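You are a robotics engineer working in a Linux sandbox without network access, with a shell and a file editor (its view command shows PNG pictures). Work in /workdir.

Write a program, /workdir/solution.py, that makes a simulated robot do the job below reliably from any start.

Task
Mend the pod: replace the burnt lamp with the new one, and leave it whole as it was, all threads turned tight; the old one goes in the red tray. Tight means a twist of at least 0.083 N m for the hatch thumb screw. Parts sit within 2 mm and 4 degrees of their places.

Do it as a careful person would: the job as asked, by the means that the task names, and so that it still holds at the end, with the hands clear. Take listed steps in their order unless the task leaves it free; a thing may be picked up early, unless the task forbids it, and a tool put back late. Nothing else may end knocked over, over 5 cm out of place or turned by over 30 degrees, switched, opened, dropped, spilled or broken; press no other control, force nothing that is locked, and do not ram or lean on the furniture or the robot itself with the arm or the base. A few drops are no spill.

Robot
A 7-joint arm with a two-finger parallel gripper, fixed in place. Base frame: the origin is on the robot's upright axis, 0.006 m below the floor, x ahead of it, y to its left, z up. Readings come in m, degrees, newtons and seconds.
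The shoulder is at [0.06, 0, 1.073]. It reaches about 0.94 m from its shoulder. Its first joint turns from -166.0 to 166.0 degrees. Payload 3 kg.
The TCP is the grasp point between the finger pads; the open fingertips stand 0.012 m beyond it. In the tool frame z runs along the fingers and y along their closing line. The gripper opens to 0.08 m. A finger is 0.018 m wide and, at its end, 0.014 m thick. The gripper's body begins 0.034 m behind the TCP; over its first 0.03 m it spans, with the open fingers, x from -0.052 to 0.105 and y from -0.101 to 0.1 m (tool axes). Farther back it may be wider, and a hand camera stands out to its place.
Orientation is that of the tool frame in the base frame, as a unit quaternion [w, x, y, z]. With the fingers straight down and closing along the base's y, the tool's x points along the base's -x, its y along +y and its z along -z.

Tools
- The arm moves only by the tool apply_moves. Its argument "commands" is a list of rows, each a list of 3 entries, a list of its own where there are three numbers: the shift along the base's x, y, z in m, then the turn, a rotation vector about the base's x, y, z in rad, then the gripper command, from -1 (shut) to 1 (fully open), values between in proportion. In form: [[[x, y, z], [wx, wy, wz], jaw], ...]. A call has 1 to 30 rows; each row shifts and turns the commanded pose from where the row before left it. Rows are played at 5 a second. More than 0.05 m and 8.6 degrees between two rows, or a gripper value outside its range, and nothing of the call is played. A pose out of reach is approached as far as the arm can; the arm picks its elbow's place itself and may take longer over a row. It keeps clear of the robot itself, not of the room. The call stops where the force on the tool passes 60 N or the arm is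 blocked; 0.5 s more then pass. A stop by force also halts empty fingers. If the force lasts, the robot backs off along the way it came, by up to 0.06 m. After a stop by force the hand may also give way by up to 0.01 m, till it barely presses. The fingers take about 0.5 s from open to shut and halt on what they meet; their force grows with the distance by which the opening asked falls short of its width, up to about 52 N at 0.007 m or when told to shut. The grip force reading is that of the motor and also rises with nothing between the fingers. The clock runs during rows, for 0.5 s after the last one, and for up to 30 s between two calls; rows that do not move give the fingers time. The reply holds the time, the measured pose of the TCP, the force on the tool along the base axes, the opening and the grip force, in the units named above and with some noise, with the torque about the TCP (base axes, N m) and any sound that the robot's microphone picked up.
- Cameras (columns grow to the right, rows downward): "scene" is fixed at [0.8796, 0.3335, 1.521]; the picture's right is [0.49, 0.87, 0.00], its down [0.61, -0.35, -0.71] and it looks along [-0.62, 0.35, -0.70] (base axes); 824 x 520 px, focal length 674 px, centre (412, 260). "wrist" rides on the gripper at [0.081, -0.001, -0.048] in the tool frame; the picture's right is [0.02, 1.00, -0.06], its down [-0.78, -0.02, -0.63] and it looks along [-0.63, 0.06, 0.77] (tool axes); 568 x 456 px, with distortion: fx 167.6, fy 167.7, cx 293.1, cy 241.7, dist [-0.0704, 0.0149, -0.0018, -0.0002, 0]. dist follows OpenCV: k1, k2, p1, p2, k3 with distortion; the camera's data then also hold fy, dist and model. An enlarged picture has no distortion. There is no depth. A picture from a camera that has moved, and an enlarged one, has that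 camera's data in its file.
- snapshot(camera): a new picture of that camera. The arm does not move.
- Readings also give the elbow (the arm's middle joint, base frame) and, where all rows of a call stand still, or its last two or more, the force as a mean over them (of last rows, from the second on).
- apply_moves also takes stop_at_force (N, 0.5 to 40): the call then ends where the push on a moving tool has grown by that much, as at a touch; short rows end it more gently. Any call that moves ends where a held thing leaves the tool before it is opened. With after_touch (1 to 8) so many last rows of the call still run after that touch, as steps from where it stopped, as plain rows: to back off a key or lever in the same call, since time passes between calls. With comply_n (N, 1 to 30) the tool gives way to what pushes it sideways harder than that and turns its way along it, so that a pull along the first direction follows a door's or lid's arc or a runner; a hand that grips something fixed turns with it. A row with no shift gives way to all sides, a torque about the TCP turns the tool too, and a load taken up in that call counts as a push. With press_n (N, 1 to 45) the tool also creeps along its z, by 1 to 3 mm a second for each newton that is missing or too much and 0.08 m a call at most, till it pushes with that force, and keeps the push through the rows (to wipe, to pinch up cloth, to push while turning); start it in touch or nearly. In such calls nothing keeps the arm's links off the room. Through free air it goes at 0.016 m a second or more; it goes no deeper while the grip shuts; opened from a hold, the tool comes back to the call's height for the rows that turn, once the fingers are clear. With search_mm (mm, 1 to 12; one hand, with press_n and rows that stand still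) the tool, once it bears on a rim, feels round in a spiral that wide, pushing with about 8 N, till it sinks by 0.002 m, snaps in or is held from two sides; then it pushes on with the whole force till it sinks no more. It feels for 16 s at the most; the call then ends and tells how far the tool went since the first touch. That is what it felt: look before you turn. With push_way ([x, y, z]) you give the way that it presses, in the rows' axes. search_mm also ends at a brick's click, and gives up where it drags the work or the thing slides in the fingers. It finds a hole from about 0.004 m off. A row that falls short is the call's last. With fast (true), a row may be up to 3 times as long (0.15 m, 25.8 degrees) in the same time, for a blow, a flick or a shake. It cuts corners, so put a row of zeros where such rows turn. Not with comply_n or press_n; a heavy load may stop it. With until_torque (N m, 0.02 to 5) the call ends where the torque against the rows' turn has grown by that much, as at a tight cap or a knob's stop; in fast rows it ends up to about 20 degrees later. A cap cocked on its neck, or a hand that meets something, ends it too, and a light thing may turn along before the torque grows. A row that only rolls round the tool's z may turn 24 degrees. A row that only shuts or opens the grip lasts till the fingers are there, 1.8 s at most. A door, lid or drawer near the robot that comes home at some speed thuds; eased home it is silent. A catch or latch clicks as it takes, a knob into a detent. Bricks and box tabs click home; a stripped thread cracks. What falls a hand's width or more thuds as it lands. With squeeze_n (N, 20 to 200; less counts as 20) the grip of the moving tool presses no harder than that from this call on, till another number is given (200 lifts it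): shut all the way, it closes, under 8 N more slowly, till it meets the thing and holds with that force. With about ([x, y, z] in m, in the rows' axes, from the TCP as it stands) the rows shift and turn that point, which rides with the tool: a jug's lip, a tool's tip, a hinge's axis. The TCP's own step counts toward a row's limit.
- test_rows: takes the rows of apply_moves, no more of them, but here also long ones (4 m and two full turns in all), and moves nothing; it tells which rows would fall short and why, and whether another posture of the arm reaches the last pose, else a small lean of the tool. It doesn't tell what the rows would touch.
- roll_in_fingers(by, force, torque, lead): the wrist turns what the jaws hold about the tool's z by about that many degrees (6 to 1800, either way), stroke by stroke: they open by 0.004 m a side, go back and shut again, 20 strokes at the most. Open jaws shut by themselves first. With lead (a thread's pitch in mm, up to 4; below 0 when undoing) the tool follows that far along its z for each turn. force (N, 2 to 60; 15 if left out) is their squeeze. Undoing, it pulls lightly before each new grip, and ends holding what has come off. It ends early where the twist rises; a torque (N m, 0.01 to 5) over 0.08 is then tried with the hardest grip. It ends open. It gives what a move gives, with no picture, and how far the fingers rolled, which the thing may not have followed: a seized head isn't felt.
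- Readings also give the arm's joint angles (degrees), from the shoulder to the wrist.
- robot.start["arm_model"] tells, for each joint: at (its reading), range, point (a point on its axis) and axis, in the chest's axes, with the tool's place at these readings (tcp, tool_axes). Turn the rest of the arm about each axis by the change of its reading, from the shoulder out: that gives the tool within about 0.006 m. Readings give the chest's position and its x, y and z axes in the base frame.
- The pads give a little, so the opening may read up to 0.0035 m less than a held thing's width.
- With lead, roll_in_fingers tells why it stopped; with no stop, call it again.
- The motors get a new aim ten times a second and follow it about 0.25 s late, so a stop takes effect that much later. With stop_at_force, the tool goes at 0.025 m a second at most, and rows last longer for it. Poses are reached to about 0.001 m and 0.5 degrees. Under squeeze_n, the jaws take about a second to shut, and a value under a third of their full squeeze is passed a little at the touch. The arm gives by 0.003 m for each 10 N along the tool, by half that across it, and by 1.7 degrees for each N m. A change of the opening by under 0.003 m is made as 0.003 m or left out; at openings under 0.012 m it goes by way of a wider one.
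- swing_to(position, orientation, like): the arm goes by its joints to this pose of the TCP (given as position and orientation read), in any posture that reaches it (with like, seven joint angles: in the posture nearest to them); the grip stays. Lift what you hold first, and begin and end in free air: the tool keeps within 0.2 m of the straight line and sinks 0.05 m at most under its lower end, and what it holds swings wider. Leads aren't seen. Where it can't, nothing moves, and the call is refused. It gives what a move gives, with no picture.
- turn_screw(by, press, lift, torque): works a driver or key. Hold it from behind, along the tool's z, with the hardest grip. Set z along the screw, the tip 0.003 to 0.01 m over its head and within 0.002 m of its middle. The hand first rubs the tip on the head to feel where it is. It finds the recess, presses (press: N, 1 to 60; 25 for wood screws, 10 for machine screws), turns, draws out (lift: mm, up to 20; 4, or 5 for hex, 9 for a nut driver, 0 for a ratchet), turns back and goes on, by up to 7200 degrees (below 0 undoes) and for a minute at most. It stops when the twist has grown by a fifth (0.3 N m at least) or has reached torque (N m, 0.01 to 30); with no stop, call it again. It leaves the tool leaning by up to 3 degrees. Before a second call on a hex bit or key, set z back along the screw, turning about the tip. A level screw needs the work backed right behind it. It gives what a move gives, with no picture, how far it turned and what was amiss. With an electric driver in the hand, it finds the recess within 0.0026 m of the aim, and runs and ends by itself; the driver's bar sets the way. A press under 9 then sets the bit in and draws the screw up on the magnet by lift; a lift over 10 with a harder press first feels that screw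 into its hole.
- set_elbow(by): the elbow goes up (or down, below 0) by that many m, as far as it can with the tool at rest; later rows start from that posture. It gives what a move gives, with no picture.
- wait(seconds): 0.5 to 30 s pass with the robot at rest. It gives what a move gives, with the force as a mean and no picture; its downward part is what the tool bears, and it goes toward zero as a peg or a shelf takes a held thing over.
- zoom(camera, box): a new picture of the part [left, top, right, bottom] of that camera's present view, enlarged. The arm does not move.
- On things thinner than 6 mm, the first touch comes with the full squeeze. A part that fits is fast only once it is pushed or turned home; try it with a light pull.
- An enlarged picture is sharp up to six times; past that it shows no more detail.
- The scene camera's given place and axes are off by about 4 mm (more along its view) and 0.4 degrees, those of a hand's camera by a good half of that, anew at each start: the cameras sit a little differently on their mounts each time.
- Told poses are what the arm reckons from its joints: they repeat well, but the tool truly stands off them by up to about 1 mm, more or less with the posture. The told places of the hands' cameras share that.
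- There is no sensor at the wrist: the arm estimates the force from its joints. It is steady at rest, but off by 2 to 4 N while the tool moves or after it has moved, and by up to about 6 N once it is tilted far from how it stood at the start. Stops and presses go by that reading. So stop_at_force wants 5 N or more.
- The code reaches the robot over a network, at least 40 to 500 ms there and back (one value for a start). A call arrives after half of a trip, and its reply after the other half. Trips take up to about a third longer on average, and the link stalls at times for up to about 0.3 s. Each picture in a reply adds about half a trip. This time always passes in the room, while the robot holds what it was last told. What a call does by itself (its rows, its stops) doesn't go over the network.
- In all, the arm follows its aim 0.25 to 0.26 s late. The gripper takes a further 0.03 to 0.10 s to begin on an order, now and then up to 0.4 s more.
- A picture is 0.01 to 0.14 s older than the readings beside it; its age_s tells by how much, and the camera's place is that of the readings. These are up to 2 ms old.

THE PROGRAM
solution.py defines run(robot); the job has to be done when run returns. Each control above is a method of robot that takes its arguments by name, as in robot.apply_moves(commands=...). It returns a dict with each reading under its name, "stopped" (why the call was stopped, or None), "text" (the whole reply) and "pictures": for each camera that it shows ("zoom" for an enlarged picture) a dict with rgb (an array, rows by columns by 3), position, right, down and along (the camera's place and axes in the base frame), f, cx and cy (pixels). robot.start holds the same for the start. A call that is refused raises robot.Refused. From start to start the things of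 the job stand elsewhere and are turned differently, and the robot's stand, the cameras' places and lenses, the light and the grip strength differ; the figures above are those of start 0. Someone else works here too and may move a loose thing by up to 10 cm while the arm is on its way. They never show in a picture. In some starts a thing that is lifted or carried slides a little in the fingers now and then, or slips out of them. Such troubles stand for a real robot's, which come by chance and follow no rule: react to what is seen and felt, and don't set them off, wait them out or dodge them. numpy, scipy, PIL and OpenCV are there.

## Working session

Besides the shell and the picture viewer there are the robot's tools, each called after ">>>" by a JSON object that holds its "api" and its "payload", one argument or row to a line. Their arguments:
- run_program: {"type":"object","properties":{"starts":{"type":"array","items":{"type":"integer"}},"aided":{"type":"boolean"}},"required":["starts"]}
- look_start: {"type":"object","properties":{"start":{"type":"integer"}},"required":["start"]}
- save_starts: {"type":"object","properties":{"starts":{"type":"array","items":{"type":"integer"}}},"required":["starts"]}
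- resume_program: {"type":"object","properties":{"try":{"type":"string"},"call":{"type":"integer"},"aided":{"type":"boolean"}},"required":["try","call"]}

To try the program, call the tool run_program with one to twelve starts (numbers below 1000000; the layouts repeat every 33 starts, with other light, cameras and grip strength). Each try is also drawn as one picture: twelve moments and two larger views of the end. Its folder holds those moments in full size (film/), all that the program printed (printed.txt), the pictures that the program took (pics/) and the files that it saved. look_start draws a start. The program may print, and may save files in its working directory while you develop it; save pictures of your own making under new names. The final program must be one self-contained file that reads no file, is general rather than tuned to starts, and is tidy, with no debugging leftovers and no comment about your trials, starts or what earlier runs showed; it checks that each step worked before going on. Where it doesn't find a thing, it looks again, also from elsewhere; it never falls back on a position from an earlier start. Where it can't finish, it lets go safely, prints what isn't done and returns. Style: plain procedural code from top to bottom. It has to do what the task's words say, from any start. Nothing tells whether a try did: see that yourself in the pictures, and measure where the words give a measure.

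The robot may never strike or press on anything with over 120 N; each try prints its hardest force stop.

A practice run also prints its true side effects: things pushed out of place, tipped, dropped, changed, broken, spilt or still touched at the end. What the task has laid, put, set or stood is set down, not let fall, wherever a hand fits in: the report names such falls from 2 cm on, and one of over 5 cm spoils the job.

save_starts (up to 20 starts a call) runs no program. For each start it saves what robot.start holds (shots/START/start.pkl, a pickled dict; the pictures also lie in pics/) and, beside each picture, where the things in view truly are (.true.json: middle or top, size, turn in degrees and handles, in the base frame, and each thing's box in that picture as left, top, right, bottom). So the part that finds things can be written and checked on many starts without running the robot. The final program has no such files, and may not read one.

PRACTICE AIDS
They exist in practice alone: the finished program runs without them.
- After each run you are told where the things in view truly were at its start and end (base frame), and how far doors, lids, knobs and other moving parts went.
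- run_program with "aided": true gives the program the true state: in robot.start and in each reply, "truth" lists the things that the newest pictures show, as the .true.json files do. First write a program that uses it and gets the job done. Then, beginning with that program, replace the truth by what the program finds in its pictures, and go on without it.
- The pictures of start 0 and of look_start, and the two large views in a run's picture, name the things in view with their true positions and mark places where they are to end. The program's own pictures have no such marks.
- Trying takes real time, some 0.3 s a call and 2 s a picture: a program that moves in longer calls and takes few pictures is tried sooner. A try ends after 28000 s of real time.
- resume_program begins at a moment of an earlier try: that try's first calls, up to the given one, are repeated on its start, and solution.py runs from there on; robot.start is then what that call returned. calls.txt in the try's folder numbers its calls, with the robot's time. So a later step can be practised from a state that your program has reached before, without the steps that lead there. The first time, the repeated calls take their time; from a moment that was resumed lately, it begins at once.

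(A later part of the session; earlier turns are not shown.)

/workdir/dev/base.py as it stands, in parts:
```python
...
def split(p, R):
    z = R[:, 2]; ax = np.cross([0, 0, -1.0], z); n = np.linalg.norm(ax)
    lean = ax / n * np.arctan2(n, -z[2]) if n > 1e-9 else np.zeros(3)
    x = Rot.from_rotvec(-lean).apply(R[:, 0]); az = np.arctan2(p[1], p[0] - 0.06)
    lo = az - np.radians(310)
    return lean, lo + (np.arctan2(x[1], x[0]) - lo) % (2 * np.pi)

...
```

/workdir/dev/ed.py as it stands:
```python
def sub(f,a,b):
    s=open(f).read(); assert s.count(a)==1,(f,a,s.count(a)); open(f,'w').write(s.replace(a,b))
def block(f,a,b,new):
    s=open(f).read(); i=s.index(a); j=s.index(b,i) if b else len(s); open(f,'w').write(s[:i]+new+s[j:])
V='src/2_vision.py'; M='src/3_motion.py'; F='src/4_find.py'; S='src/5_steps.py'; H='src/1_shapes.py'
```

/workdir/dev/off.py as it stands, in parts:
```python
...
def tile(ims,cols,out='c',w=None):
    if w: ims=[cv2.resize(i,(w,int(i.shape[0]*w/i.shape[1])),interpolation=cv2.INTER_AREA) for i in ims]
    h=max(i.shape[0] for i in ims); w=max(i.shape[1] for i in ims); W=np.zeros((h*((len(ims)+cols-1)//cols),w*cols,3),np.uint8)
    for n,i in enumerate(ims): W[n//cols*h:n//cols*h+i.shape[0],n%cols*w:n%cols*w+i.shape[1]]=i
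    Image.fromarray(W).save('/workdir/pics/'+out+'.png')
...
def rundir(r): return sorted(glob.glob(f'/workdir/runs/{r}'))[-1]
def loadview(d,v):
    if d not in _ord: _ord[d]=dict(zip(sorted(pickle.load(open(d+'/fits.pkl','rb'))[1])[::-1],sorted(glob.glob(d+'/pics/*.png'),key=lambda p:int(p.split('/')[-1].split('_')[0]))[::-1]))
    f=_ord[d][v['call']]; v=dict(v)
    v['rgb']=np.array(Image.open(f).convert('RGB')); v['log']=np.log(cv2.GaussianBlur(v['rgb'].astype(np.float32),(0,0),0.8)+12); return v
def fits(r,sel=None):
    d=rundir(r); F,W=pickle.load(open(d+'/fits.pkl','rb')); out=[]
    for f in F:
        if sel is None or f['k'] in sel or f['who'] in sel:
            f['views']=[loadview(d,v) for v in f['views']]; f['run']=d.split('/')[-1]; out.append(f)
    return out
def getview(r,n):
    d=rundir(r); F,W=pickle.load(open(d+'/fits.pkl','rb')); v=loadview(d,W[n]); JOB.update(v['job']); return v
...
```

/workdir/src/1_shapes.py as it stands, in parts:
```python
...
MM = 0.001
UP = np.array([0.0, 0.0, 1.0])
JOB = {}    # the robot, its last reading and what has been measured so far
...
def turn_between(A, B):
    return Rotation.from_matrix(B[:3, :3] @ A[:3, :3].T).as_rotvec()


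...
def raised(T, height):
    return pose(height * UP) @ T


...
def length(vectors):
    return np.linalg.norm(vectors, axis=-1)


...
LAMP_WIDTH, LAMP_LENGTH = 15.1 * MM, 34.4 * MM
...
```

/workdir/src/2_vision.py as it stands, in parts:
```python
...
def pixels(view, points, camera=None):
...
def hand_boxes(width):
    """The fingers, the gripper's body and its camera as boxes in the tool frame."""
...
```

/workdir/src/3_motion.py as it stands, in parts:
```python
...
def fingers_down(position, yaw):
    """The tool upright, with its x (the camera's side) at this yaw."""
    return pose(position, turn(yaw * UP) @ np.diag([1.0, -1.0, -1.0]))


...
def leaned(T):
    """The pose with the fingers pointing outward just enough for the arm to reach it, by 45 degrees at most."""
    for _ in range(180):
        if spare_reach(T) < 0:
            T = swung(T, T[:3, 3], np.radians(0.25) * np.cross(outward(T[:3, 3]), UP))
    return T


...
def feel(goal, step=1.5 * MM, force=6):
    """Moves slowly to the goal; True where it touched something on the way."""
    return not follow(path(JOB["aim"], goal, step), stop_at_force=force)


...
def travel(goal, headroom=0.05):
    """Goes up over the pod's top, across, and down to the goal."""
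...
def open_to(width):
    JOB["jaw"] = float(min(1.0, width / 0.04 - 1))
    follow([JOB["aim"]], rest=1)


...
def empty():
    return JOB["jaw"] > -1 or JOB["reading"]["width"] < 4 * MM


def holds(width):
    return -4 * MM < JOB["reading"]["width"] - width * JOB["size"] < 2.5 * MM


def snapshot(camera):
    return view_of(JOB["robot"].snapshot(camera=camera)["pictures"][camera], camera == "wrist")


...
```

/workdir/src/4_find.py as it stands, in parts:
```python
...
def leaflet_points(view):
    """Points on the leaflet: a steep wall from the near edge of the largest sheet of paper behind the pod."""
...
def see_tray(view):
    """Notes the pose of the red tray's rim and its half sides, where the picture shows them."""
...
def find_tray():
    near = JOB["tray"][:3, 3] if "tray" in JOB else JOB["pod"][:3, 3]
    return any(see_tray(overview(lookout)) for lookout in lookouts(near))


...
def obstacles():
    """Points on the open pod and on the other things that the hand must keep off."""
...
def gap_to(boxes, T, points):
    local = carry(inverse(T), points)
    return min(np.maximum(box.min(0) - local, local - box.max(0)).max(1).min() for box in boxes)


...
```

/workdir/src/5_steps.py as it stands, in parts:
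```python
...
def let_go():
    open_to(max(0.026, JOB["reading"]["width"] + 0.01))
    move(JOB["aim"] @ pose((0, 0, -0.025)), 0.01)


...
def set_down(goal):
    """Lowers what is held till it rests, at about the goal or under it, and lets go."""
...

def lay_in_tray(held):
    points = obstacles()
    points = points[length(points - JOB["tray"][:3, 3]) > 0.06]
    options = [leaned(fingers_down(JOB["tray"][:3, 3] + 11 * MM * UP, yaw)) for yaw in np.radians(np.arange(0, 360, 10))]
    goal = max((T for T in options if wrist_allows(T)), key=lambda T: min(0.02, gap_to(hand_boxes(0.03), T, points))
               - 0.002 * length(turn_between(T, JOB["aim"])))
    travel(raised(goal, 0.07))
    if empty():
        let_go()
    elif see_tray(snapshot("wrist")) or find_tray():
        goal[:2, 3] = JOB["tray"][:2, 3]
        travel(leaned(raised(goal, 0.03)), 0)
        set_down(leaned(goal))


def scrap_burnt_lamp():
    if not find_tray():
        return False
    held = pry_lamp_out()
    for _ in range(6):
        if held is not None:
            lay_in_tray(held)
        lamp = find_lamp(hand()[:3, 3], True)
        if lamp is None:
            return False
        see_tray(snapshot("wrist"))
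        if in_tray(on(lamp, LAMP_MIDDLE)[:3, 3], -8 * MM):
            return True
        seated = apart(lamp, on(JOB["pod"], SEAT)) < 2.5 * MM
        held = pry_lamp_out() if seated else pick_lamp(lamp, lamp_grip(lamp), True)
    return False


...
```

View /workdir/pics/c.png

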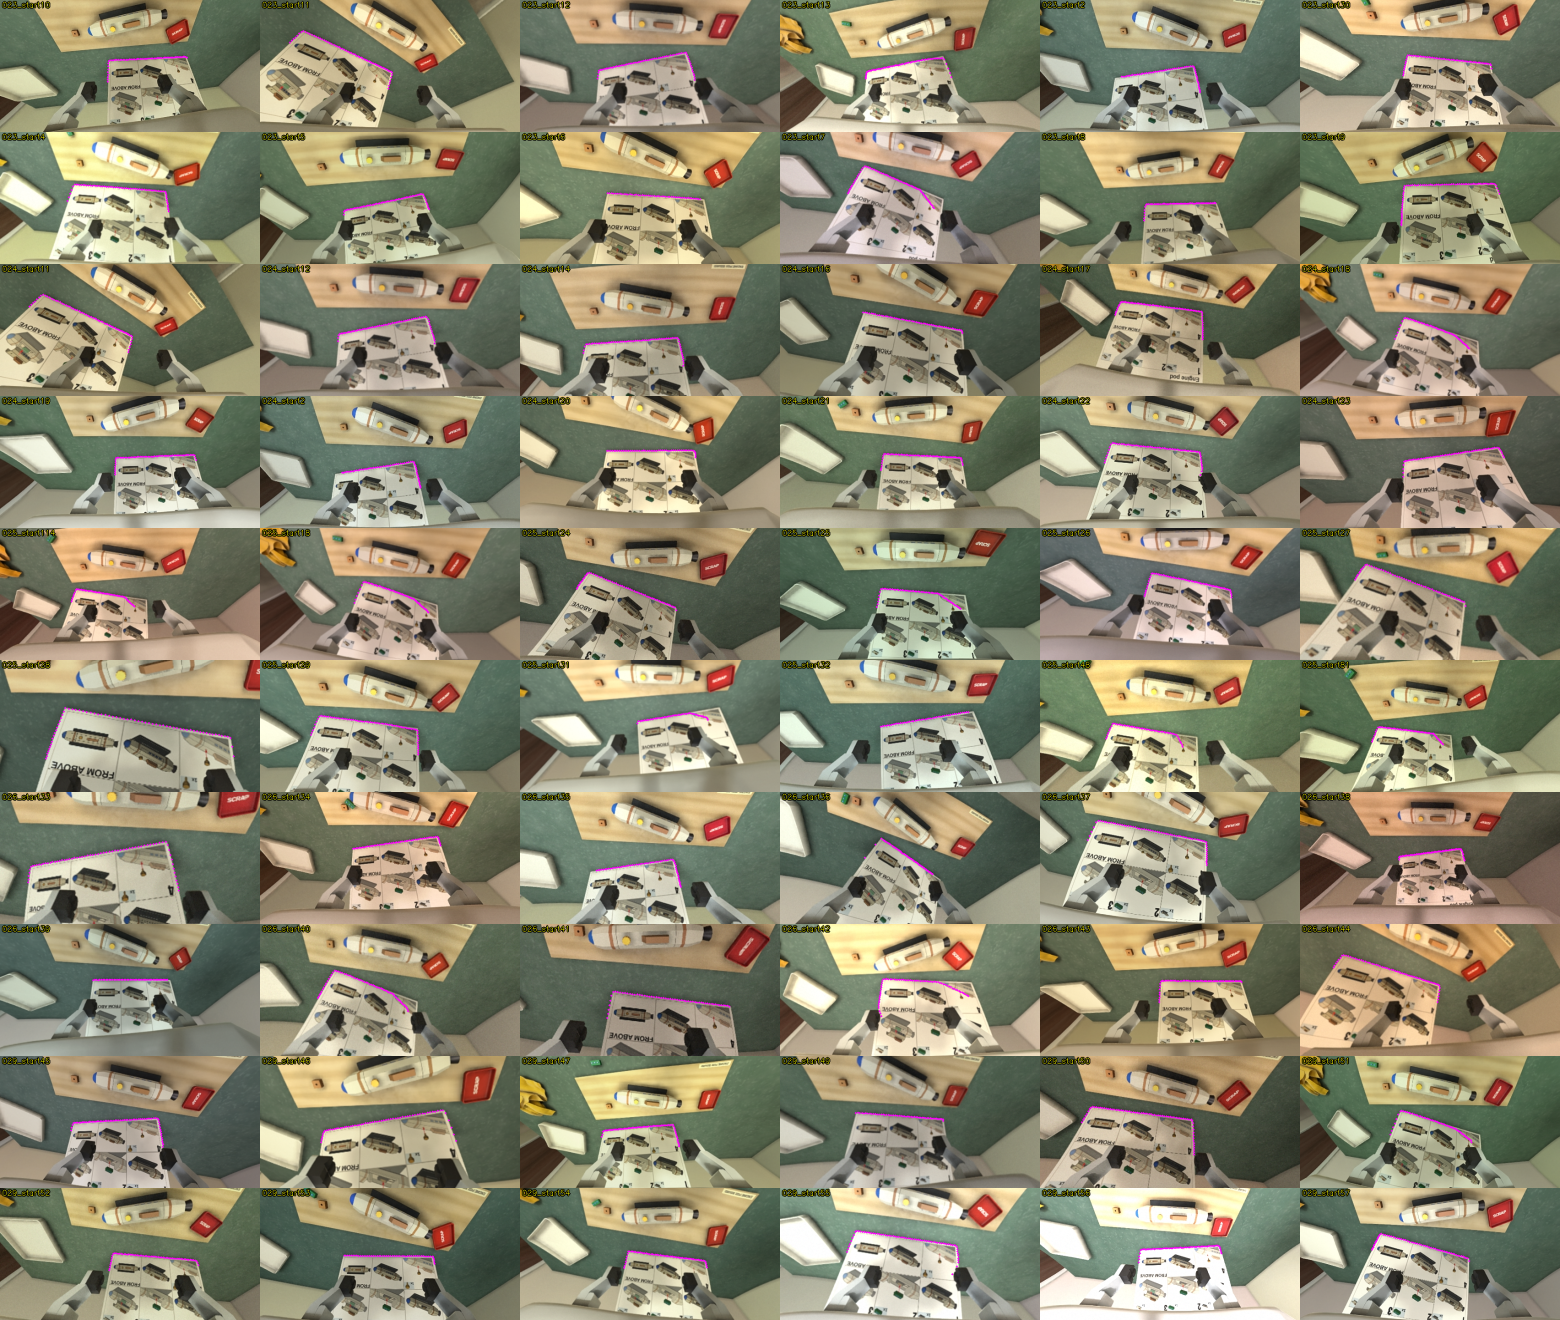

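```bash
cd /workdir && grep -h "TRUE engine pod leaflet" runs/029_start5*/log.txt | sort -u | head -5; python - <<'E'
exec(open('/workdir/dev/off.py').read())
# draw the modelled wall in the scene picture
ims=[]
for r in ('029_start53','029_start50','029_start45','025_start27'):
    F,W=pickle.load(open(rundir(r)+'/fits.pkl','rb'))
    n=max(n for n in W if 'survey' in W[n]['stack']); v=getview(r,n); P=leaflet_points(v)
    s=loadview(rundir(r),[w for w in W.values() if w['hand'] is None][0]); im=s['rgb'].copy()
    for p in P.reshape(-1,20,3)[:,[0,10,19]].reshape(-1,3): cv2.circle(im,tuple(map(int,pixels(s,p))),1,(255,0,255),-1)
    ims.append(im)
tile(ims,2,w=700)
E
```

```text
           TRUE engine pod leaflet [0.162, 1.017, 0.866] 0.0 0 [0.733, 0.999]
           TRUE engine pod leaflet [0.184, 1.016, 0.863] 11.0 0 [0.73, 0.996]
           TRUE engine pod leaflet [0.206, 0.96, 0.87] 8.0 0 [0.737, 1.003]
           TRUE engine pod leaflet [0.242, 0.989, 0.878] -1.0 0 [0.746, 1.011]
           TRUE engine pod leaflet [0.246, 1.01, 0.863] -15.0 0 [0.73, 0.995]
```

View /workdir/pics/c.png

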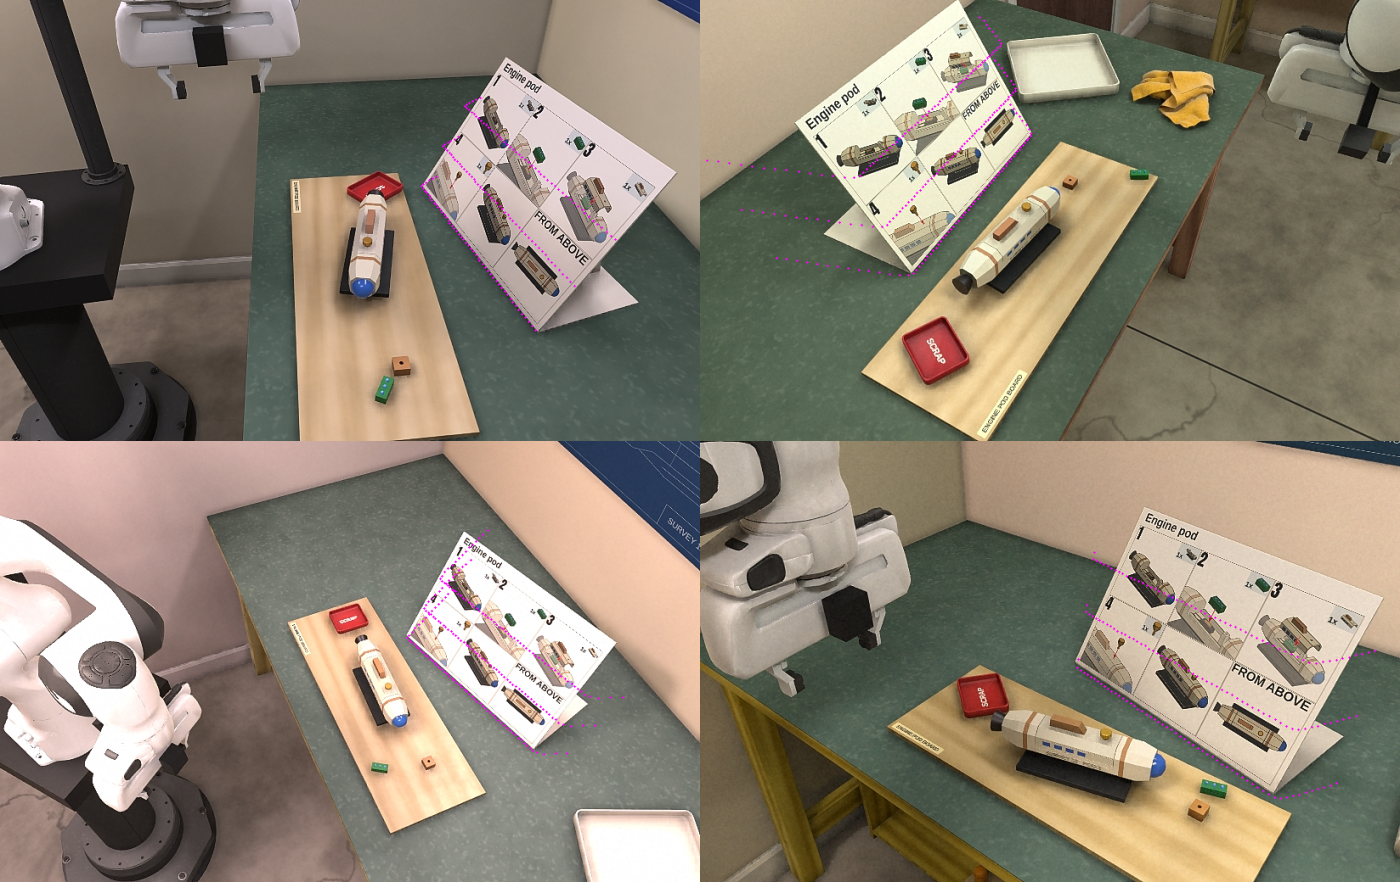

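```bash
cd /workdir && INJ='{"scrap_burnt_lamp":(4,90),"fit_new_lamp":(100,340),"stop":"put_hatch_back","seed":0}' python dev/build.py
```

```text
(no output)
```

>>> {"api": "run_program", "payload": {
  "starts": [46,50,53,54,56,58,59,60,61,62,63,64],
  "aided": true
}}

```text
start 46: the program ran to its end; ended at 826 s after 350 calls; force stops 0; side effects: none; picture: runs/030_start46/film.png
truly, at the start (base frame, m): pod hatch middle [0.265, 0.674, 0.823], turned 20.0 degrees; new lamp middle [0.517, 0.643, 0.762], turned -11.0 degrees; hatch thumb screw middle [0.301, 0.687, 0.829], turned 177.0 degrees; red tray top [0.036, 0.701, 0.76], turned -75.0 degrees; red tray middle [0.036, 0.701, 0.764], turned -75.0 degrees
truly, at the end (base frame, m): pod hatch middle [0.307, 0.598, 0.775], turned 18.0 degrees; new lamp middle [0.253, 0.669, 0.812], turned -161.0 degrees; hatch thumb screw middle [0.343, 0.61, 0.781], turned -21.0 degrees; burnt lamp middle [0.038, 0.698, 0.766], turned 122.0 degrees; red tray top [0.036, 0.702, 0.76], turned -75.0 degrees; engine pod middle [0.262, 0.672, 0.792], turned 19.0 degrees; engine pod board middle [0.279, 0.673, 0.758], turned 7.0 degrees; red tray middle [0.036, 0.702, 0.764], turned -75.0 degrees; engine pod leaflet middle [0.267, 0.946, 0.879], turned 16.0 degrees
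Not done: put the hatch back; tighten the thumb screw
calls 348 sim 826 cpu 54

start 50: the program ran to its end; ended at 668 s after 271 calls; force stops 0; side effects: none; picture: runs/030_start50/film.png
truly, at the start (base frame, m): pod hatch middle [0.303, 0.725, 0.813], turned -9.0 degrees; new lamp middle [0.579, 0.602, 0.753], turned -63.0 degrees; hatch thumb screw middle [0.341, 0.719, 0.82], turned -9.0 degrees; red tray top [0.08, 0.734, 0.75], turned -121.0 degrees
truly, at the end (base frame, m): pod hatch middle [0.238, 0.65, 0.765], turned -7.0 degrees; new lamp middle [0.288, 0.727, 0.803], turned -9.0 degrees; hatch thumb screw middle [0.275, 0.645, 0.771], turned -82.0 degrees; burnt lamp middle [0.08, 0.736, 0.757], turned -40.0 degrees; red tray top [0.08, 0.735, 0.75], turned -121.0 degrees; engine pod middle [0.298, 0.725, 0.783], turned -9.0 degrees; engine pod board middle [0.3, 0.693, 0.749], turned -3.0 degrees; red tray middle [0.08, 0.735, 0.755], turned -121.0 degrees; engine pod leaflet middle [0.4, 0.953, 0.87], turned -1.0 degrees
Not done: put the hatch back; tighten the thumb screw
calls 269 sim 667 cpu 24

start 53: the program ran to its end; ended at 766 s after 304 calls; force stops 0; side effects: none; picture: runs/030_start53/film.png
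truly, at the start (base frame, m): pod hatch middle [0.23, 0.671, 0.814], turned -18.0 degrees; new lamp middle [0.491, 0.635, 0.753], turned 146.0 degrees; hatch thumb screw middle [0.266, 0.659, 0.821], turned 99.0 degrees; engine pod middle [0.226, 0.672, 0.784], turned -18.0 degrees; engine pod board middle [0.256, 0.653, 0.749], turned -5.0 degrees
truly, at the end (base frame, m): pod hatch middle [0.209, 0.591, 0.766], turned -18.0 degrees; new lamp middle [0.218, 0.678, 0.803], turned -18.0 degrees; hatch thumb screw middle [0.244, 0.579, 0.772], turned 44.0 degrees; burnt lamp middle [0.025, 0.733, 0.759], turned -10.0 degrees; red tray top [0.025, 0.733, 0.751], turned -59.0 degrees; engine pod middle [0.228, 0.675, 0.784], turned -18.0 degrees; engine pod board middle [0.258, 0.657, 0.749], turned -5.0 degrees; red tray middle [0.025, 0.733, 0.755], turned -59.0 degrees; engine pod leaflet middle [0.206, 0.96, 0.87], turned 8.0 degrees
Not done: put the hatch back; tighten the thumb screw
calls 302 sim 766 cpu 41

start 54: the program ran to its end; ended at 612 s after 250 calls; force stops 0; side effects: none; picture: runs/030_start54/film.png
truly, at the start (base frame, m): pod hatch middle [0.258, 0.699, 0.807], turned 10.0 degrees; new lamp middle [0.49, 0.686, 0.749], turned -151.0 degrees; hatch thumb screw middle [0.293, 0.705, 0.813], turned 10.0 degrees; red tray top [-0.011, 0.761, 0.747], turned 108.0 degrees; engine pod middle [0.254, 0.698, 0.778], turned 10.0 degrees
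truly, at the end (base frame, m): pod hatch middle [0.276, 0.621, 0.761], turned 9.0 degrees; new lamp middle [0.245, 0.697, 0.797], turned -172.0 degrees; hatch thumb screw middle [0.313, 0.627, 0.767], turned 178.0 degrees; burnt lamp middle [-0.005, 0.761, 0.753], turned 11.0 degrees; red tray top [-0.012, 0.76, 0.747], turned 109.0 degrees; engine pod middle [0.254, 0.699, 0.778], turned 8.0 degrees; engine pod board middle [0.244, 0.694, 0.746], turned -3.0 degrees; red tray middle [-0.012, 0.76, 0.751], turned 109.0 degrees; engine pod leaflet middle [0.162, 1.017, 0.866], turned 0.0 degrees
Not done: put the hatch back; tighten the thumb screw
calls 247 sim 612 cpu 18

start 56: the program ran to its end; ended at 522 s after 235 calls; force stops 0; side effects: none; picture: runs/030_start56/film.png
truly, at the start (base frame, m): pod hatch middle [0.267, 0.744, 0.807], turned 5.0 degrees; new lamp middle [0.497, 0.661, 0.746], turned -52.0 degrees; hatch thumb screw middle [0.305, 0.747, 0.813], turned -159.0 degrees; red tray top [0.047, 0.776, 0.744], turned -81.0 degrees
truly, at the end (base frame, m): pod hatch middle [0.279, 0.661, 0.758], turned 5.0 degrees; new lamp middle [0.252, 0.743, 0.796], turned 4.0 degrees; hatch thumb screw middle [0.317, 0.664, 0.765], turned 109.0 degrees; burnt lamp middle [0.045, 0.779, 0.751], turned 21.0 degrees; red tray top [0.046, 0.777, 0.744], turned -81.0 degrees; engine pod middle [0.262, 0.743, 0.776], turned 4.0 degrees; engine pod board middle [0.29, 0.728, 0.742], turned 2.0 degrees; red tray middle [0.046, 0.777, 0.748], turned -81.0 degrees; engine pod leaflet middle [0.184, 1.016, 0.863], turned 11.0 degrees
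Not done: put the hatch back; tighten the thumb screw
calls 233 sim 522 cpu 20

start 58: the program ran to its end; ended at 530 s after 231 calls; force stops 1, the hardest at 60 N; side effects: none; picture: runs/030_start58/film.png
truly, at the start (base frame, m): pod hatch middle [0.318, 0.674, 0.82], turned -6.0 degrees; new lamp middle [0.56, 0.522, 0.749], turned -175.0 degrees; hatch thumb screw middle [0.356, 0.67, 0.828], turned -172.0 degrees; red tray top [0.099, 0.678, 0.756], turned -13.0 degrees; red tray middle [0.099, 0.678, 0.76], turned -13.0 degrees
truly, at the end (base frame, m): pod hatch middle [0.304, 0.591, 0.771], turned -6.0 degrees; new lamp middle [0.303, 0.674, 0.81], turned 174.0 degrees; hatch thumb screw middle [0.341, 0.587, 0.778], turned -65.0 degrees; burnt lamp middle [0.103, 0.672, 0.763], turned 80.0 degrees; red tray top [0.096, 0.671, 0.756], turned -9.0 degrees; engine pod middle [0.313, 0.673, 0.789], turned -6.0 degrees; engine pod board middle [0.328, 0.649, 0.755], turned -2.0 degrees; red tray middle [0.096, 0.671, 0.76], turned -9.0 degrees; engine pod leaflet middle [0.3, 0.978, 0.875], turned -10.0 degrees
Not done: put the hatch back; tighten the thumb screw
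calls 229 sim 530 cpu 22

start 59: the program ran to its end; ended at 533 s after 202 calls; force stops 0; side effects: ep scrap is still touched; picture: runs/030_start59/film.png
truly, at the start (base frame, m): pod hatch middle [0.239, 0.643, 0.823], turned 8.0 degrees; new lamp middle [0.449, 0.54, 0.762], turned 166.0 degrees; hatch thumb screw middle [0.276, 0.649, 0.83], turned 140.0 degrees; red tray top [-0.02, 0.685, 0.76], turned -99.0 degrees; red tray middle [-0.02, 0.685, 0.765], turned -99.0 degrees; engine pod middle [0.234, 0.642, 0.793], turned 8.0 degrees; engine pod board middle [0.221, 0.64, 0.759], turned -2.0 degrees
truly, at the end (base frame, m): pod hatch middle [0.265, 0.561, 0.775], turned 9.0 degrees; new lamp middle [0.448, 0.539, 0.762], turned 166.0 degrees; hatch thumb screw middle [0.302, 0.567, 0.781], turned 168.0 degrees; burnt lamp middle [0.224, 0.751, 1.045], turned 9.0 degrees; red tray top [0.224, 0.758, 1.039], turned -91.0 degrees; red tray middle [0.224, 0.758, 1.043], turned -91.0 degrees; engine pod middle [0.233, 0.641, 0.793], turned 9.0 degrees; engine pod leaflet middle [0.155, 0.94, 0.879], turned -7.0 degrees; engine pod board middle [0.219, 0.639, 0.759], turned -2.0 degrees
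Not done: put the burnt lamp in the red tray; fit the new lamp; put the hatch back; tighten the thumb screw
calls 201 sim 533 cpu 20

start 60: the program ran to its end; ended at 584 s after 253 calls; force stops 0; side effects: none; picture: runs/030_start60/film.png
truly, at the start (base frame, m): pod hatch middle [0.217, 0.688, 0.816], turned 12.0 degrees; new lamp middle [0.396, 0.757, 0.756], turned -165.0 degrees; hatch thumb screw middle [0.253, 0.696, 0.823], turned 12.0 degrees; red tray top [-0.003, 0.738, 0.754], turned 139.0 degrees; engine pod middle [0.212, 0.688, 0.786], turned 12.0 degrees
truly, at the end (base frame, m): pod hatch middle [0.248, 0.61, 0.768], turned 11.0 degrees; new lamp middle [0.202, 0.686, 0.806], turned -168.0 degrees; hatch thumb screw middle [0.284, 0.617, 0.775], turned -63.0 degrees; burnt lamp middle [-0.002, 0.736, 0.76], turned 8.0 degrees; red tray top [-0.003, 0.738, 0.754], turned 139.0 degrees; engine pod middle [0.212, 0.688, 0.786], turned 12.0 degrees; engine pod board middle [0.207, 0.689, 0.752], turned -3.0 degrees; red tray middle [-0.003, 0.738, 0.757], turned 139.0 degrees; engine pod leaflet middle [0.291, 0.958, 0.873], turned -16.0 degrees
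Not done: put the hatch back; tighten the thumb screw
calls 251 sim 584 cpu 28

start 61: the program ran to its end; ended at 505 s after 196 calls; force stops 0; side effects: ep lamp was dropped, not set down; picture: runs/030_start61/film.png
truly, at the start (base frame, m): pod hatch middle [0.357, 0.702, 0.815], turned 9.0 degrees; new lamp middle [0.611, 0.587, 0.756], turned -179.0 degrees; hatch thumb screw middle [0.393, 0.708, 0.821], turned 9.0 degrees; red tray top [0.098, 0.741, 0.753], turned 176.0 degrees; engine pod middle [0.353, 0.701, 0.785], turned 9.0 degrees; engine pod board middle [0.348, 0.669, 0.752], turned -6.0 degrees
truly, at the end (base frame, m): pod hatch middle [0.376, 0.623, 0.768], turned 9.0 degrees; new lamp middle [0.441, 0.65, 0.756], turned -68.0 degrees; hatch thumb screw middle [0.412, 0.628, 0.774], turned -103.0 degrees; burnt lamp middle [0.098, 0.741, 0.759], turned 10.0 degrees; red tray top [0.1, 0.739, 0.753], turned 176.0 degrees; engine pod middle [0.354, 0.701, 0.785], turned 8.0 degrees; engine pod board middle [0.349, 0.666, 0.752], turned -6.0 degrees; engine pod leaflet middle [0.371, 0.952, 0.873], turned -16.0 degrees; red tray middle [0.1, 0.739, 0.757], turned 176.0 degrees
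Not done: fit the new lamp; put the hatch back; tighten the thumb screw
calls 194 sim 505 cpu 26

start 62: the program ran to its end; ended at 616 s after 252 calls; force stops 0; side effects: none; picture: runs/030_start62/film.png
truly, at the start (base frame, m): pod hatch middle [0.317, 0.747, 0.808], turned -13.0 degrees; new lamp middle [0.557, 0.582, 0.738], turned -123.0 degrees; hatch thumb screw middle [0.353, 0.739, 0.815], turned -1.0 degrees; red tray top [0.118, 0.771, 0.744], turned -125.0 degrees
truly, at the end (base frame, m): pod hatch middle [0.303, 0.666, 0.759], turned -13.0 degrees; new lamp middle [0.302, 0.751, 0.797], turned 166.0 degrees; hatch thumb screw middle [0.34, 0.658, 0.766], turned -71.0 degrees; burnt lamp middle [0.117, 0.772, 0.75], turned -50.0 degrees; red tray top [0.119, 0.772, 0.744], turned -125.0 degrees; engine pod middle [0.311, 0.749, 0.777], turned -13.0 degrees; engine pod board middle [0.338, 0.728, 0.743], turned 1.0 degrees; red tray middle [0.119, 0.772, 0.748], turned -125.0 degrees; engine pod leaflet middle [0.394, 1.001, 0.864], turned -5.0 degrees
Not done: put the hatch back; tighten the thumb screw
calls 250 sim 616 cpu 28

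start 63: the program ran to its end; ended at 634 s after 290 calls; force stops 0; side effects: none; picture: runs/030_start63/film.png
truly, at the start (base frame, m): pod hatch middle [0.635, 0.303, 0.815], turned -36.0 degrees; new lamp middle [0.762, 0.1, 0.754], turned 55.0 degrees; hatch thumb screw middle [0.665, 0.281, 0.822], turned -156.0 degrees; red tray top [0.488, 0.491, 0.752], turned 81.0 degrees; red tray middle [0.488, 0.491, 0.755], turned 81.0 degrees
truly, at the end (base frame, m): pod hatch middle [0.587, 0.234, 0.767], turned -36.0 degrees; new lamp middle [0.62, 0.314, 0.804], turned -36.0 degrees; hatch thumb screw middle [0.617, 0.213, 0.773], turned 127.0 degrees; burnt lamp middle [0.474, 0.497, 0.758], turned -20.0 degrees; red tray top [0.485, 0.493, 0.752], turned 81.0 degrees; engine pod middle [0.628, 0.308, 0.784], turned -36.0 degrees; engine pod board middle [0.632, 0.279, 0.751], turned -50.0 degrees; red tray middle [0.485, 0.493, 0.755], turned 81.0 degrees; engine pod leaflet middle [0.827, 0.551, 0.871], turned -55.0 degrees
Not done: put the hatch back; tighten the thumb screw
calls 287 sim 634 cpu 35

start 64: the program ran to its end; ended at 668 s after 274 calls; force stops 0; side effects: none; picture: runs/030_start64/film.png
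truly, at the start (base frame, m): pod hatch middle [0.228, 0.664, 0.816], turned -2.0 degrees; new lamp middle [0.379, 0.591, 0.757], turned 36.0 degrees; hatch thumb screw middle [0.265, 0.663, 0.824], turned -13.0 degrees; red tray top [-0.014, 0.692, 0.754], turned -157.0 degrees; red tray middle [-0.014, 0.692, 0.758], turned -157.0 degrees; engine pod middle [0.224, 0.665, 0.786], turned -2.0 degrees
truly, at the end (base frame, m): pod hatch middle [0.21, 0.582, 0.769], turned -2.0 degrees; new lamp middle [0.213, 0.666, 0.806], turned 178.0 degrees; hatch thumb screw middle [0.247, 0.581, 0.775], turned -64.0 degrees; burnt lamp middle [-0.028, 0.693, 0.761], turned 0.0 degrees; red tray top [-0.014, 0.694, 0.754], turned -157.0 degrees; engine pod middle [0.223, 0.665, 0.786], turned -2.0 degrees; engine pod board middle [0.237, 0.66, 0.753], turned 4.0 degrees; red tray middle [-0.014, 0.694, 0.758], turned -157.0 degrees; engine pod leaflet middle [0.102, 0.97, 0.874], turned 11.0 degrees
Not done: put the hatch back; tighten the thumb screw
calls 272 sim 668 cpu 31
```

```bash
cd /workdir && python dev/ev.py '030*5[89]' '030*61' | cut -c1-400;  dev/lg 030_start59 '< lamp_grip' '> find_lamp' 'fit[0-9]|TRUE (pod|hatch|engine|new)' | cut -c1-170| tail -32; dev/lg 030_start58 '< lamp_grip' '> find_lamp' 'fit[0-9]|TRUE (pod|hatch|engine|new)' | cut -c1-170| tail -16; python -c "
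import pickle,glob
for s in (58,59,60,61,62,63,64,46): 
    W=pickle.load(open('runs/030_start%d/fits.pkl'%s,'rb'))[1]; print(s,[w['job']['tray sides'] for w in W.values() if 'tray' in w['job']][0])
"
```

```text
030_start58 twF pop 
    SLIP #125 scrap_burnt_lamp/pry_lamp_out pod[-17.1 -0.4 20.4|-0.2 -4.4 0.0]
    #127 pry_lamp_out=None #156 STOP set_down stopped in row 1: the force on the tool passed its limit at 60 N (the  #179 touch(grip) 
    SLIP #183 fit_new_lamp/plug_lamp_in pod[233.8 -114.0 51.1|9.9 -0.2 0.1]
    #196 touch(grip) snap | pick_lamp3 lift_hatch1 plug_lamp_in2 find_lamp5 | Not done: put the hatch back; tighten the thumb screw / calls 229 sim 530 cpu 22
030_start59 twF pop 
    SLIP #141 scrap_burnt_lamp/pry_lamp_out pod[-15.4 0.1 25.9|0.3 0.2 -0.1]
    #143 pry_lamp_out=None #179 measure_lamp=(None #183 measure_lamp=(None #193 measure_lamp=(None #197 measure_lamp=(None #199 find_lamp=None #199 scrap_burnt_lamp=False | lift_hatch1 find_lamp2 | Not done: put the burnt lamp in the red tray; fit the new lamp; put the hatch back; tighten the thumb screw / calls 201 sim 533 cpu 20
030_start61 twF pop 
    SLIP #128 scrap_burnt_lamp/pry_lamp_out pod[-17.6 -0.1 17.3|0.1 -8.2 -0.0]
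    #130 pry_lamp_out=None 
    SLIP #185 fit_new_lamp/plug_lamp_in pod[56.6 -50.7 56.7|-65.1 -0.5 1.2]
    #192 lamp_grip=None #192 fit_new_lamp=False | pick_lamp2 lift_hatch1 find_lamp4 | Not done: fit the new lamp; put the hatch back; tighten the thumb screw / calls 194 sim 505 cpu 26
 #158 appl[3] t438 pod[-6.8 8.1 7.4|-91.6 0.1 1.3] F [-0.4 1.1 1.3] T [-0.14 -0.02 -0.08] w42.9 
 #159 appl[11 6] t441 pod[-6.3 8.4 -7.7|-91.4 0.2 1.2] F [0.6 1.0 2.0] T [-0.18 0.12 -0.05] w42.9 
 TRUE red tray [-0.021 0.684 0.765] -99.0 0 [0.756 0.773]
 #160 appl[2 20] t442 pod[-7.5 7.9 -7.7|-91.6 0.0 1.2] F [-4.2 1.4 2.3] T [-0.01 -0.24 -0.05] w34.3 
 TRUE burnt lamp [0.229 0.65 0.813] 8.0 44 [0.803 0.822]
 #161 appl[2 200] t444 pod[-7.5 8.0 -7.7|-91.6 -0.2 1.2] F [-4.6 -1.6 3.8] T [-0.03 -0.2 0.01] w34.3 
 < grip True
 #162 appl[6] t445 pod[-7.3 7.9 16.5|-91.6 -0.1 1.3] F [-1.2 0.8 -0.8] T [-0.08 -0.11 -0.08] w34.0 
 TRUE burnt lamp [0.229 0.649 0.837] 8.0 44 [0.827 0.847]
 < pick_lamp [-4.1 -1.4 5.2|90.0 -0.0 41.5]
 > lay_in_tray #162
 #163 appl[17] t450 pod[-251.3 77.6 18.7|-98.5 -0.3 0.2] F [-2.1 0.0 1.8] T [-0.08 -0.27 -0.04] w34.0 
 TRUE burnt lamp [-0.022 0.682 0.839] 1.0 44 [0.829 0.849]
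 < see_tray True
 #165 appl[5] t451 pod[-250.5 79.1 -20.9|-98.5 -0.3 0.2] F [0.1 1.6 -0.4] T [-0.21 -0.04 -0.02] w34.0 
 TRUE burnt lamp [-0.022 0.684 0.799] 1.0 44 [0.789 0.809]
 > set_down #165
 #166 appl[3] t453 pod[-251.1 79.5 -39.0|-98.5 -0.3 0.2] F [-2.4 3.3 0.4] T [-0.42 -0.27 -0.03] w34.0 
 TRUE burnt lamp [-0.023 0.684 0.781] 1.0 44 [0.771 0.791]
 #167 appl[25 6] t456 pod[-250.6 80.3 -49.5|-98.5 -0.3 0.2] F [-0.2 2.1 0.0] T [-0.27 -0.06 -0.01] w34.0 ['stopped in row 15: the force on the tool changed by as much as 
 TRUE burnt lamp [-0.022 0.685 0.771] 1.0 44 [0.76 0.781]
 #168 appl[2] t457 pod[-251.5 79.3 -49.5|-98.5 -0.3 0.2] F [0.6 2.2 -1.1] T [-0.28 0.01 -0.03] w34.0 
 TRUE burnt lamp [-0.023 0.684 0.771] 1.0 44 [0.76 0.781]
 #169 appl[2] t459 pod[-251.5 79.3 -49.6|-98.5 -0.3 0.2] F [0.6 2.1 -1.3] T [-0.26 0.02 -0.03] w42.1 
 TRUE burnt lamp [-0.023 0.677 0.767] 1.0 0 [0.76 0.773]
 TRUE red tray [-0.023 0.684 0.765] -99.0 0 [0.756 0.773]
 #170 appl[4] t460 pod[-251.1 79.7 -24.7|-98.5 -0.3 0.2] F [0.3 0.8 -1.0] T [-0.29 -0.03 -0.18] w42.1 
 TRUE burnt lamp [-0.023 0.677 0.792] 1.0 0 [0.785 0.798]
 TRUE red tray [-0.022 0.684 0.79] -99.0 0 [0.781 0.798]
 < set_down None
 < lay_in_tray None
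 > find_lamp #170
 #153 appl[19 6] t389 pod[-218.0 -19.0 -46.3|176.6 -0.1 -0.1] F [1.5 -0.7 0.3] T [0.19 0.2 0.06] w34.5 ['TOUCH6']
 TRUE burnt lamp [0.1 0.678 0.769] 81.0 29 [0.758 0.779]
 TRUE red tray [0.099 0.678 0.76] -13.0 0 [0.752 0.769]
 #154 appl[18 6] t391 pod[-217.4 -19.2 -46.4|176.6 -0.1 0.0] F [1.1 -1.1 0.9] T [0.18 0.19 0.1] w34.5 ['TOUCH5']
 TRUE burnt lamp [0.1 0.678 0.768] 81.0 29 [0.758 0.779]
 TRUE red tray [0.1 0.678 0.761] -13.0 0 [0.752 0.769]
 #155 appl[2] t392 pod[-218.1 -19.7 -46.5|176.6 -0.1 0.0] F [1.2 -0.8 0.5] T [0.13 0.16 0.08] w34.5 
 TRUE red tray [0.099 0.678 0.76] -13.0 0 [0.752 0.769]
 #156 appl[2] t393 pod[-218.3 -19.5 -45.4|176.6 -0.1 -0.2] F [1.2 0.5 4.2] T [0.02 0.11 0.05] w37.4 ['stopped in row 1: the force on the tool passed its limit at 60 N (th
 TRUE burnt lamp [0.103 0.674 0.763] 81.0 0 [0.756 0.769]
 TRUE red tray [0.096 0.671 0.76] -9.0 0 [0.752 0.769]
 #157 appl[4] t394 pod[-218.0 -20.2 -21.9|176.6 -0.1 -0.2] F [0.9 -0.2 0.6] T [0.08 0.05 -0.09] w44.7 
 TRUE burnt lamp [0.103 0.671 0.763] 80.0 0 [0.756 0.769]
 < set_down None
 < lay_in_tray None
 > find_lamp #157
58 [0.04615772 0.03337658]
59 [0.04005994 0.04003312]
60 [0.04926455 0.03579787]
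61 [0.05002576 0.03845566]
62 [0.04281586 0.03543165]
63 [0.04400696 0.03594658]
64 [0.04690345 0.03772734]
46 [0.0456978  0.03931583]
```

View /workdir/runs/030_start59/film.png

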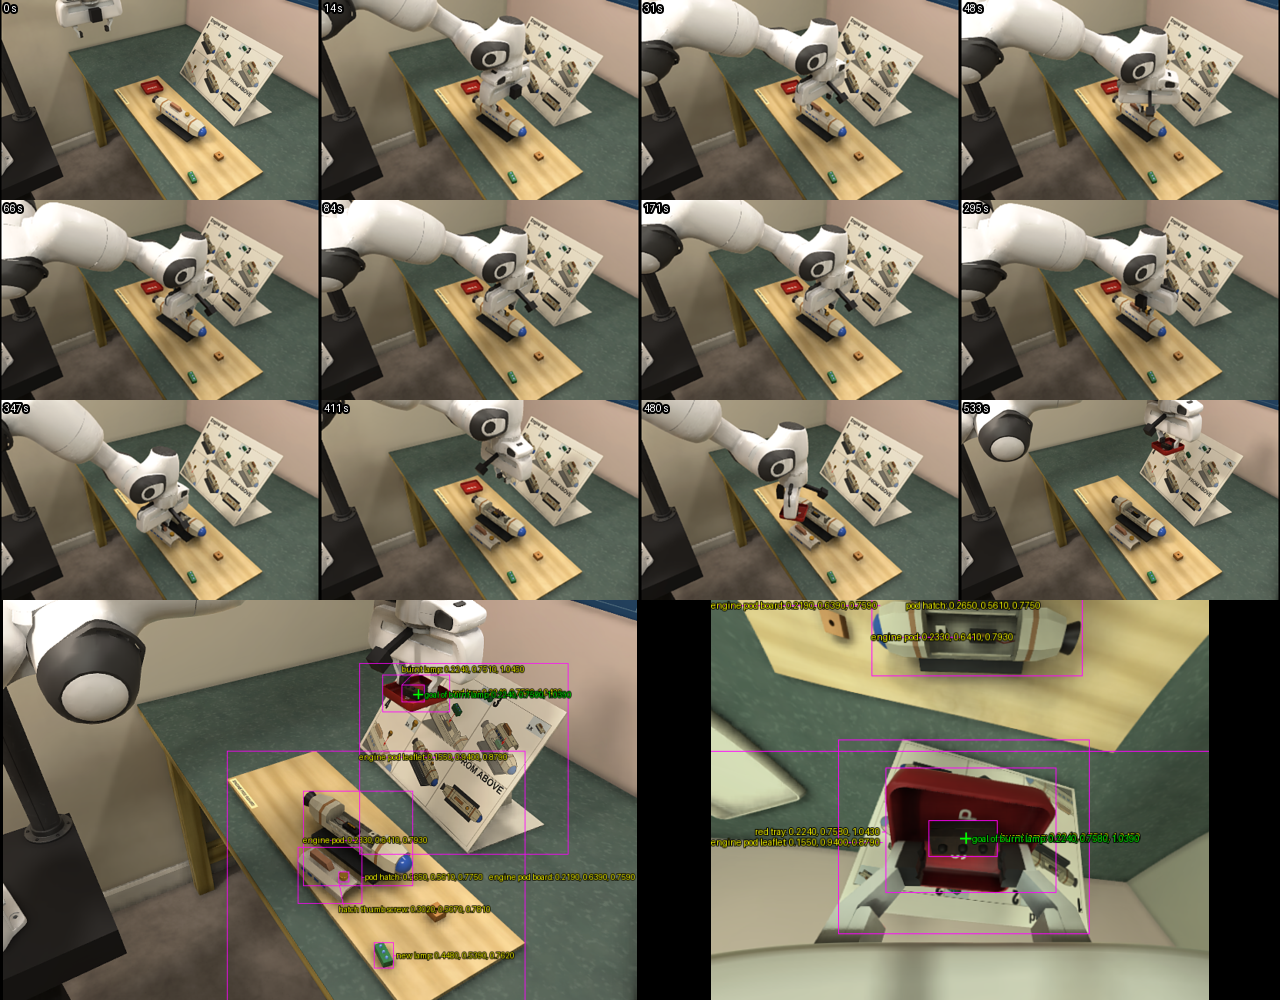

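```bash
cd /workdir && python - <<'E'
import json,glob
import numpy as np
R={}
for f in glob.glob('shots/*/pics/000_*.true.json'):
    for t in json.load(open(f))['things']:
        if t['name']=='red tray': R[int(f.split('/')[1])]=t
print(list(R.values())[0])
print(sorted({tuple(sorted(t['size'][:2])) for t in R.values()}))
E
```

```text
{'name': 'red tray', 'centre': [0.412, 0.661, 0.758], 'size': [0.085, 0.08, 0.016], 'yaw': 135.0, 'tilt': 0, 'foot_top_z': [0.75, 0.766], 'box': [316, 391, 398, 469]}
[(0.065, 0.084), (0.066, 0.08), (0.067, 0.083), (0.067, 0.084), (0.067, 0.088), (0.068, 0.079), (0.068, 0.086), (0.068, 0.087), (0.069, 0.086), (0.069, 0.088), (0.069, 0.089), (0.069, 0.09), (0.07, 0.08), (0.07, 0.086), (0.07, 0.088), (0.071, 0.078), (0.071, 0.079), (0.071, 0.081), (0.071, 0.085), (0.072, 0.078), (0.072, 0.087), (0.072, 0.088), (0.073, 0.081), (0.073, 0.089), (0.073, 0.091), (0.073, 0.092), (0.074, 0.094), (0.074, 0.096), (0.075, 0.081), (0.075, 0.086), (0.075, 0.093), (0.077, 0.089), (0.078, 0.091), (0.078, 0.094), (0.08, 0.085), (0.08, 0.089)]
```

```bash
cd /workdir && cat > /tmp/e.py <<'E'
exec(open('dev/ed.py').read())
sub(S,'open_to(max(0.026, JOB["reading"]["width"] + 0.01))','open_to(max(0.022, JOB["reading"]["width"] + 0.008))')
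block(S,'def lay_in_tray','def scrap_burnt_lamp','''def lay_in_tray():
    points = obstacles()
    points = points[length(points - JOB["tray"][:3, 3]) > 0.06]
    options = [leaned(fingers_down(JOB["tray"][:3, 3] + 11 * MM * UP, np.radians(yaw))) for yaw in range(0, 360, 10)]
    goal = max(filter(wrist_allows, options), key=lambda T: min(0.02, gap_to(hand_boxes(0.03), T, points))
               - 0.002 * length(turn_between(T, JOB["aim"])))
    travel(raised(goal, 0.07))
    if not empty() and not (see_tray(snapshot("wrist")) or find_tray()):
        return False
    goal[:2, 3] = JOB["tray"][:2, 3]
    if not empty():
        travel(leaned(raised(goal, 0.03)), 0)
    if holds(LAMP_LENGTH):      # fingers this wide apart have no room to open under the rim
        feel(leaned(raised(goal, 0.008)))
        let_go()
    else:
        set_down(leaned(goal))
    return True


''')
sub(S,'''        if held is not None:
            lay_in_tray(held)
''','''        if held is not None and not lay_in_tray():
            return False
''')
E
python /tmp/e.py; grep -l "left the tool" runs/0*/log.txt | xargs grep -H "left the tool" | grep -v INJ | sed 's/  */ /g' | cut -c1-220
```

```text
runs/018_start15/log.txt: #67 appl[10] t279 pod[-8.2 -0.8 26.1|0.1 0.0 0.0] F [1.1, 0.1, -1.8] T [-0.1, 0.16, -0.08] w0.0 ['stopped in row 10: the held thing left the tool; the commanded pose is']
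runs/022_start15/log.txt: #287 appl[7] t697 pod[-21.9 -83.8 -2.3|0.6 -0.0 -0.3] F [1.6, -0.3, -0.5] T [-0.08, 0.02, -0.22] w0.0 ['stopped in row 7: the held thing left the tool; the commanded pose is ']
runs/025_start18/log.txt: #91 appl[10] t290 pod[-14.7 -59.6 54.4|-0.1 -0.0 -0.1] F [1.0, 0.6, -0.2] T [-0.13, 0.04, 0.04] w0.0 ['stopped in row 4: the held thing left the tool; the commanded pose is ']
runs/030_start50/log.txt: #94 appl[10] t314 pod[-4.5 -80.6 40.4|0.1 0.5 0.6] F [-1.4, 0.0, 0.5] T [-0.03, -0.21, -0.06] w0.0 ['stopped in row 7: the held thing left the tool; the commanded pose is ']
```

```bash
cd /workdir && grep -h -o "heard[^']*" runs/02[2-9]*/log.txt runs/03*/log.txt | sed 's/[0-9.]\+/N/g' | sort | uniq -c; python dev/build.py clean; awk 'length>120{print FILENAME": "FNR": "length}' solution.py; python - <<'E'
import ast,re
s=open('/workdir/solution.py').read(); t=ast.parse(s)
names=[n.name for n in t.body if isinstance(n,ast.FunctionDef)]+[x.id for n in t.body if isinstance(n,ast.Assign) for tg in n.targets for x in ast.walk(tg) if isinstance(x,ast.Name)]
print([n for n in names if len(re.findall(r'\b'+n+r'\b',s))<2])
for f in t.body:
    if isinstance(f,ast.FunctionDef):
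        used={x.id for x in ast.walk(f) if isinstance(x,ast.Name) and isinstance(x.ctx,ast.Load)}
        un=[a.arg for a in f.args.args if a.arg not in used]+[x.id for x in ast.walk(f) if isinstance(x,ast.Name) and isinstance(x.ctx,ast.Store) and x.id not in used and x.id!='_']
        sh=sorted({x.id for x in ast.walk(f) if isinstance(x,ast.Name) and isinstance(x.ctx,ast.Store) and x.id in names}|{a.arg for a in f.args.args if a.arg in names})
        if un or sh: print(f.name,'unused',un,'shadows',sh)
E
python -m pyflakes solution.py 2>&1 | head
```

```text
     83 heard: pop
     64 heard: snap
      2 heard: thud
solution.py: 855: 127
solution.py: 1177: 122
['run', 'HANDLE_ROOM']
measure_hatch unused [] shadows ['roll']
lamp_grip unused [] shadows ['roll']
python3.13: No module named pyflakes
```

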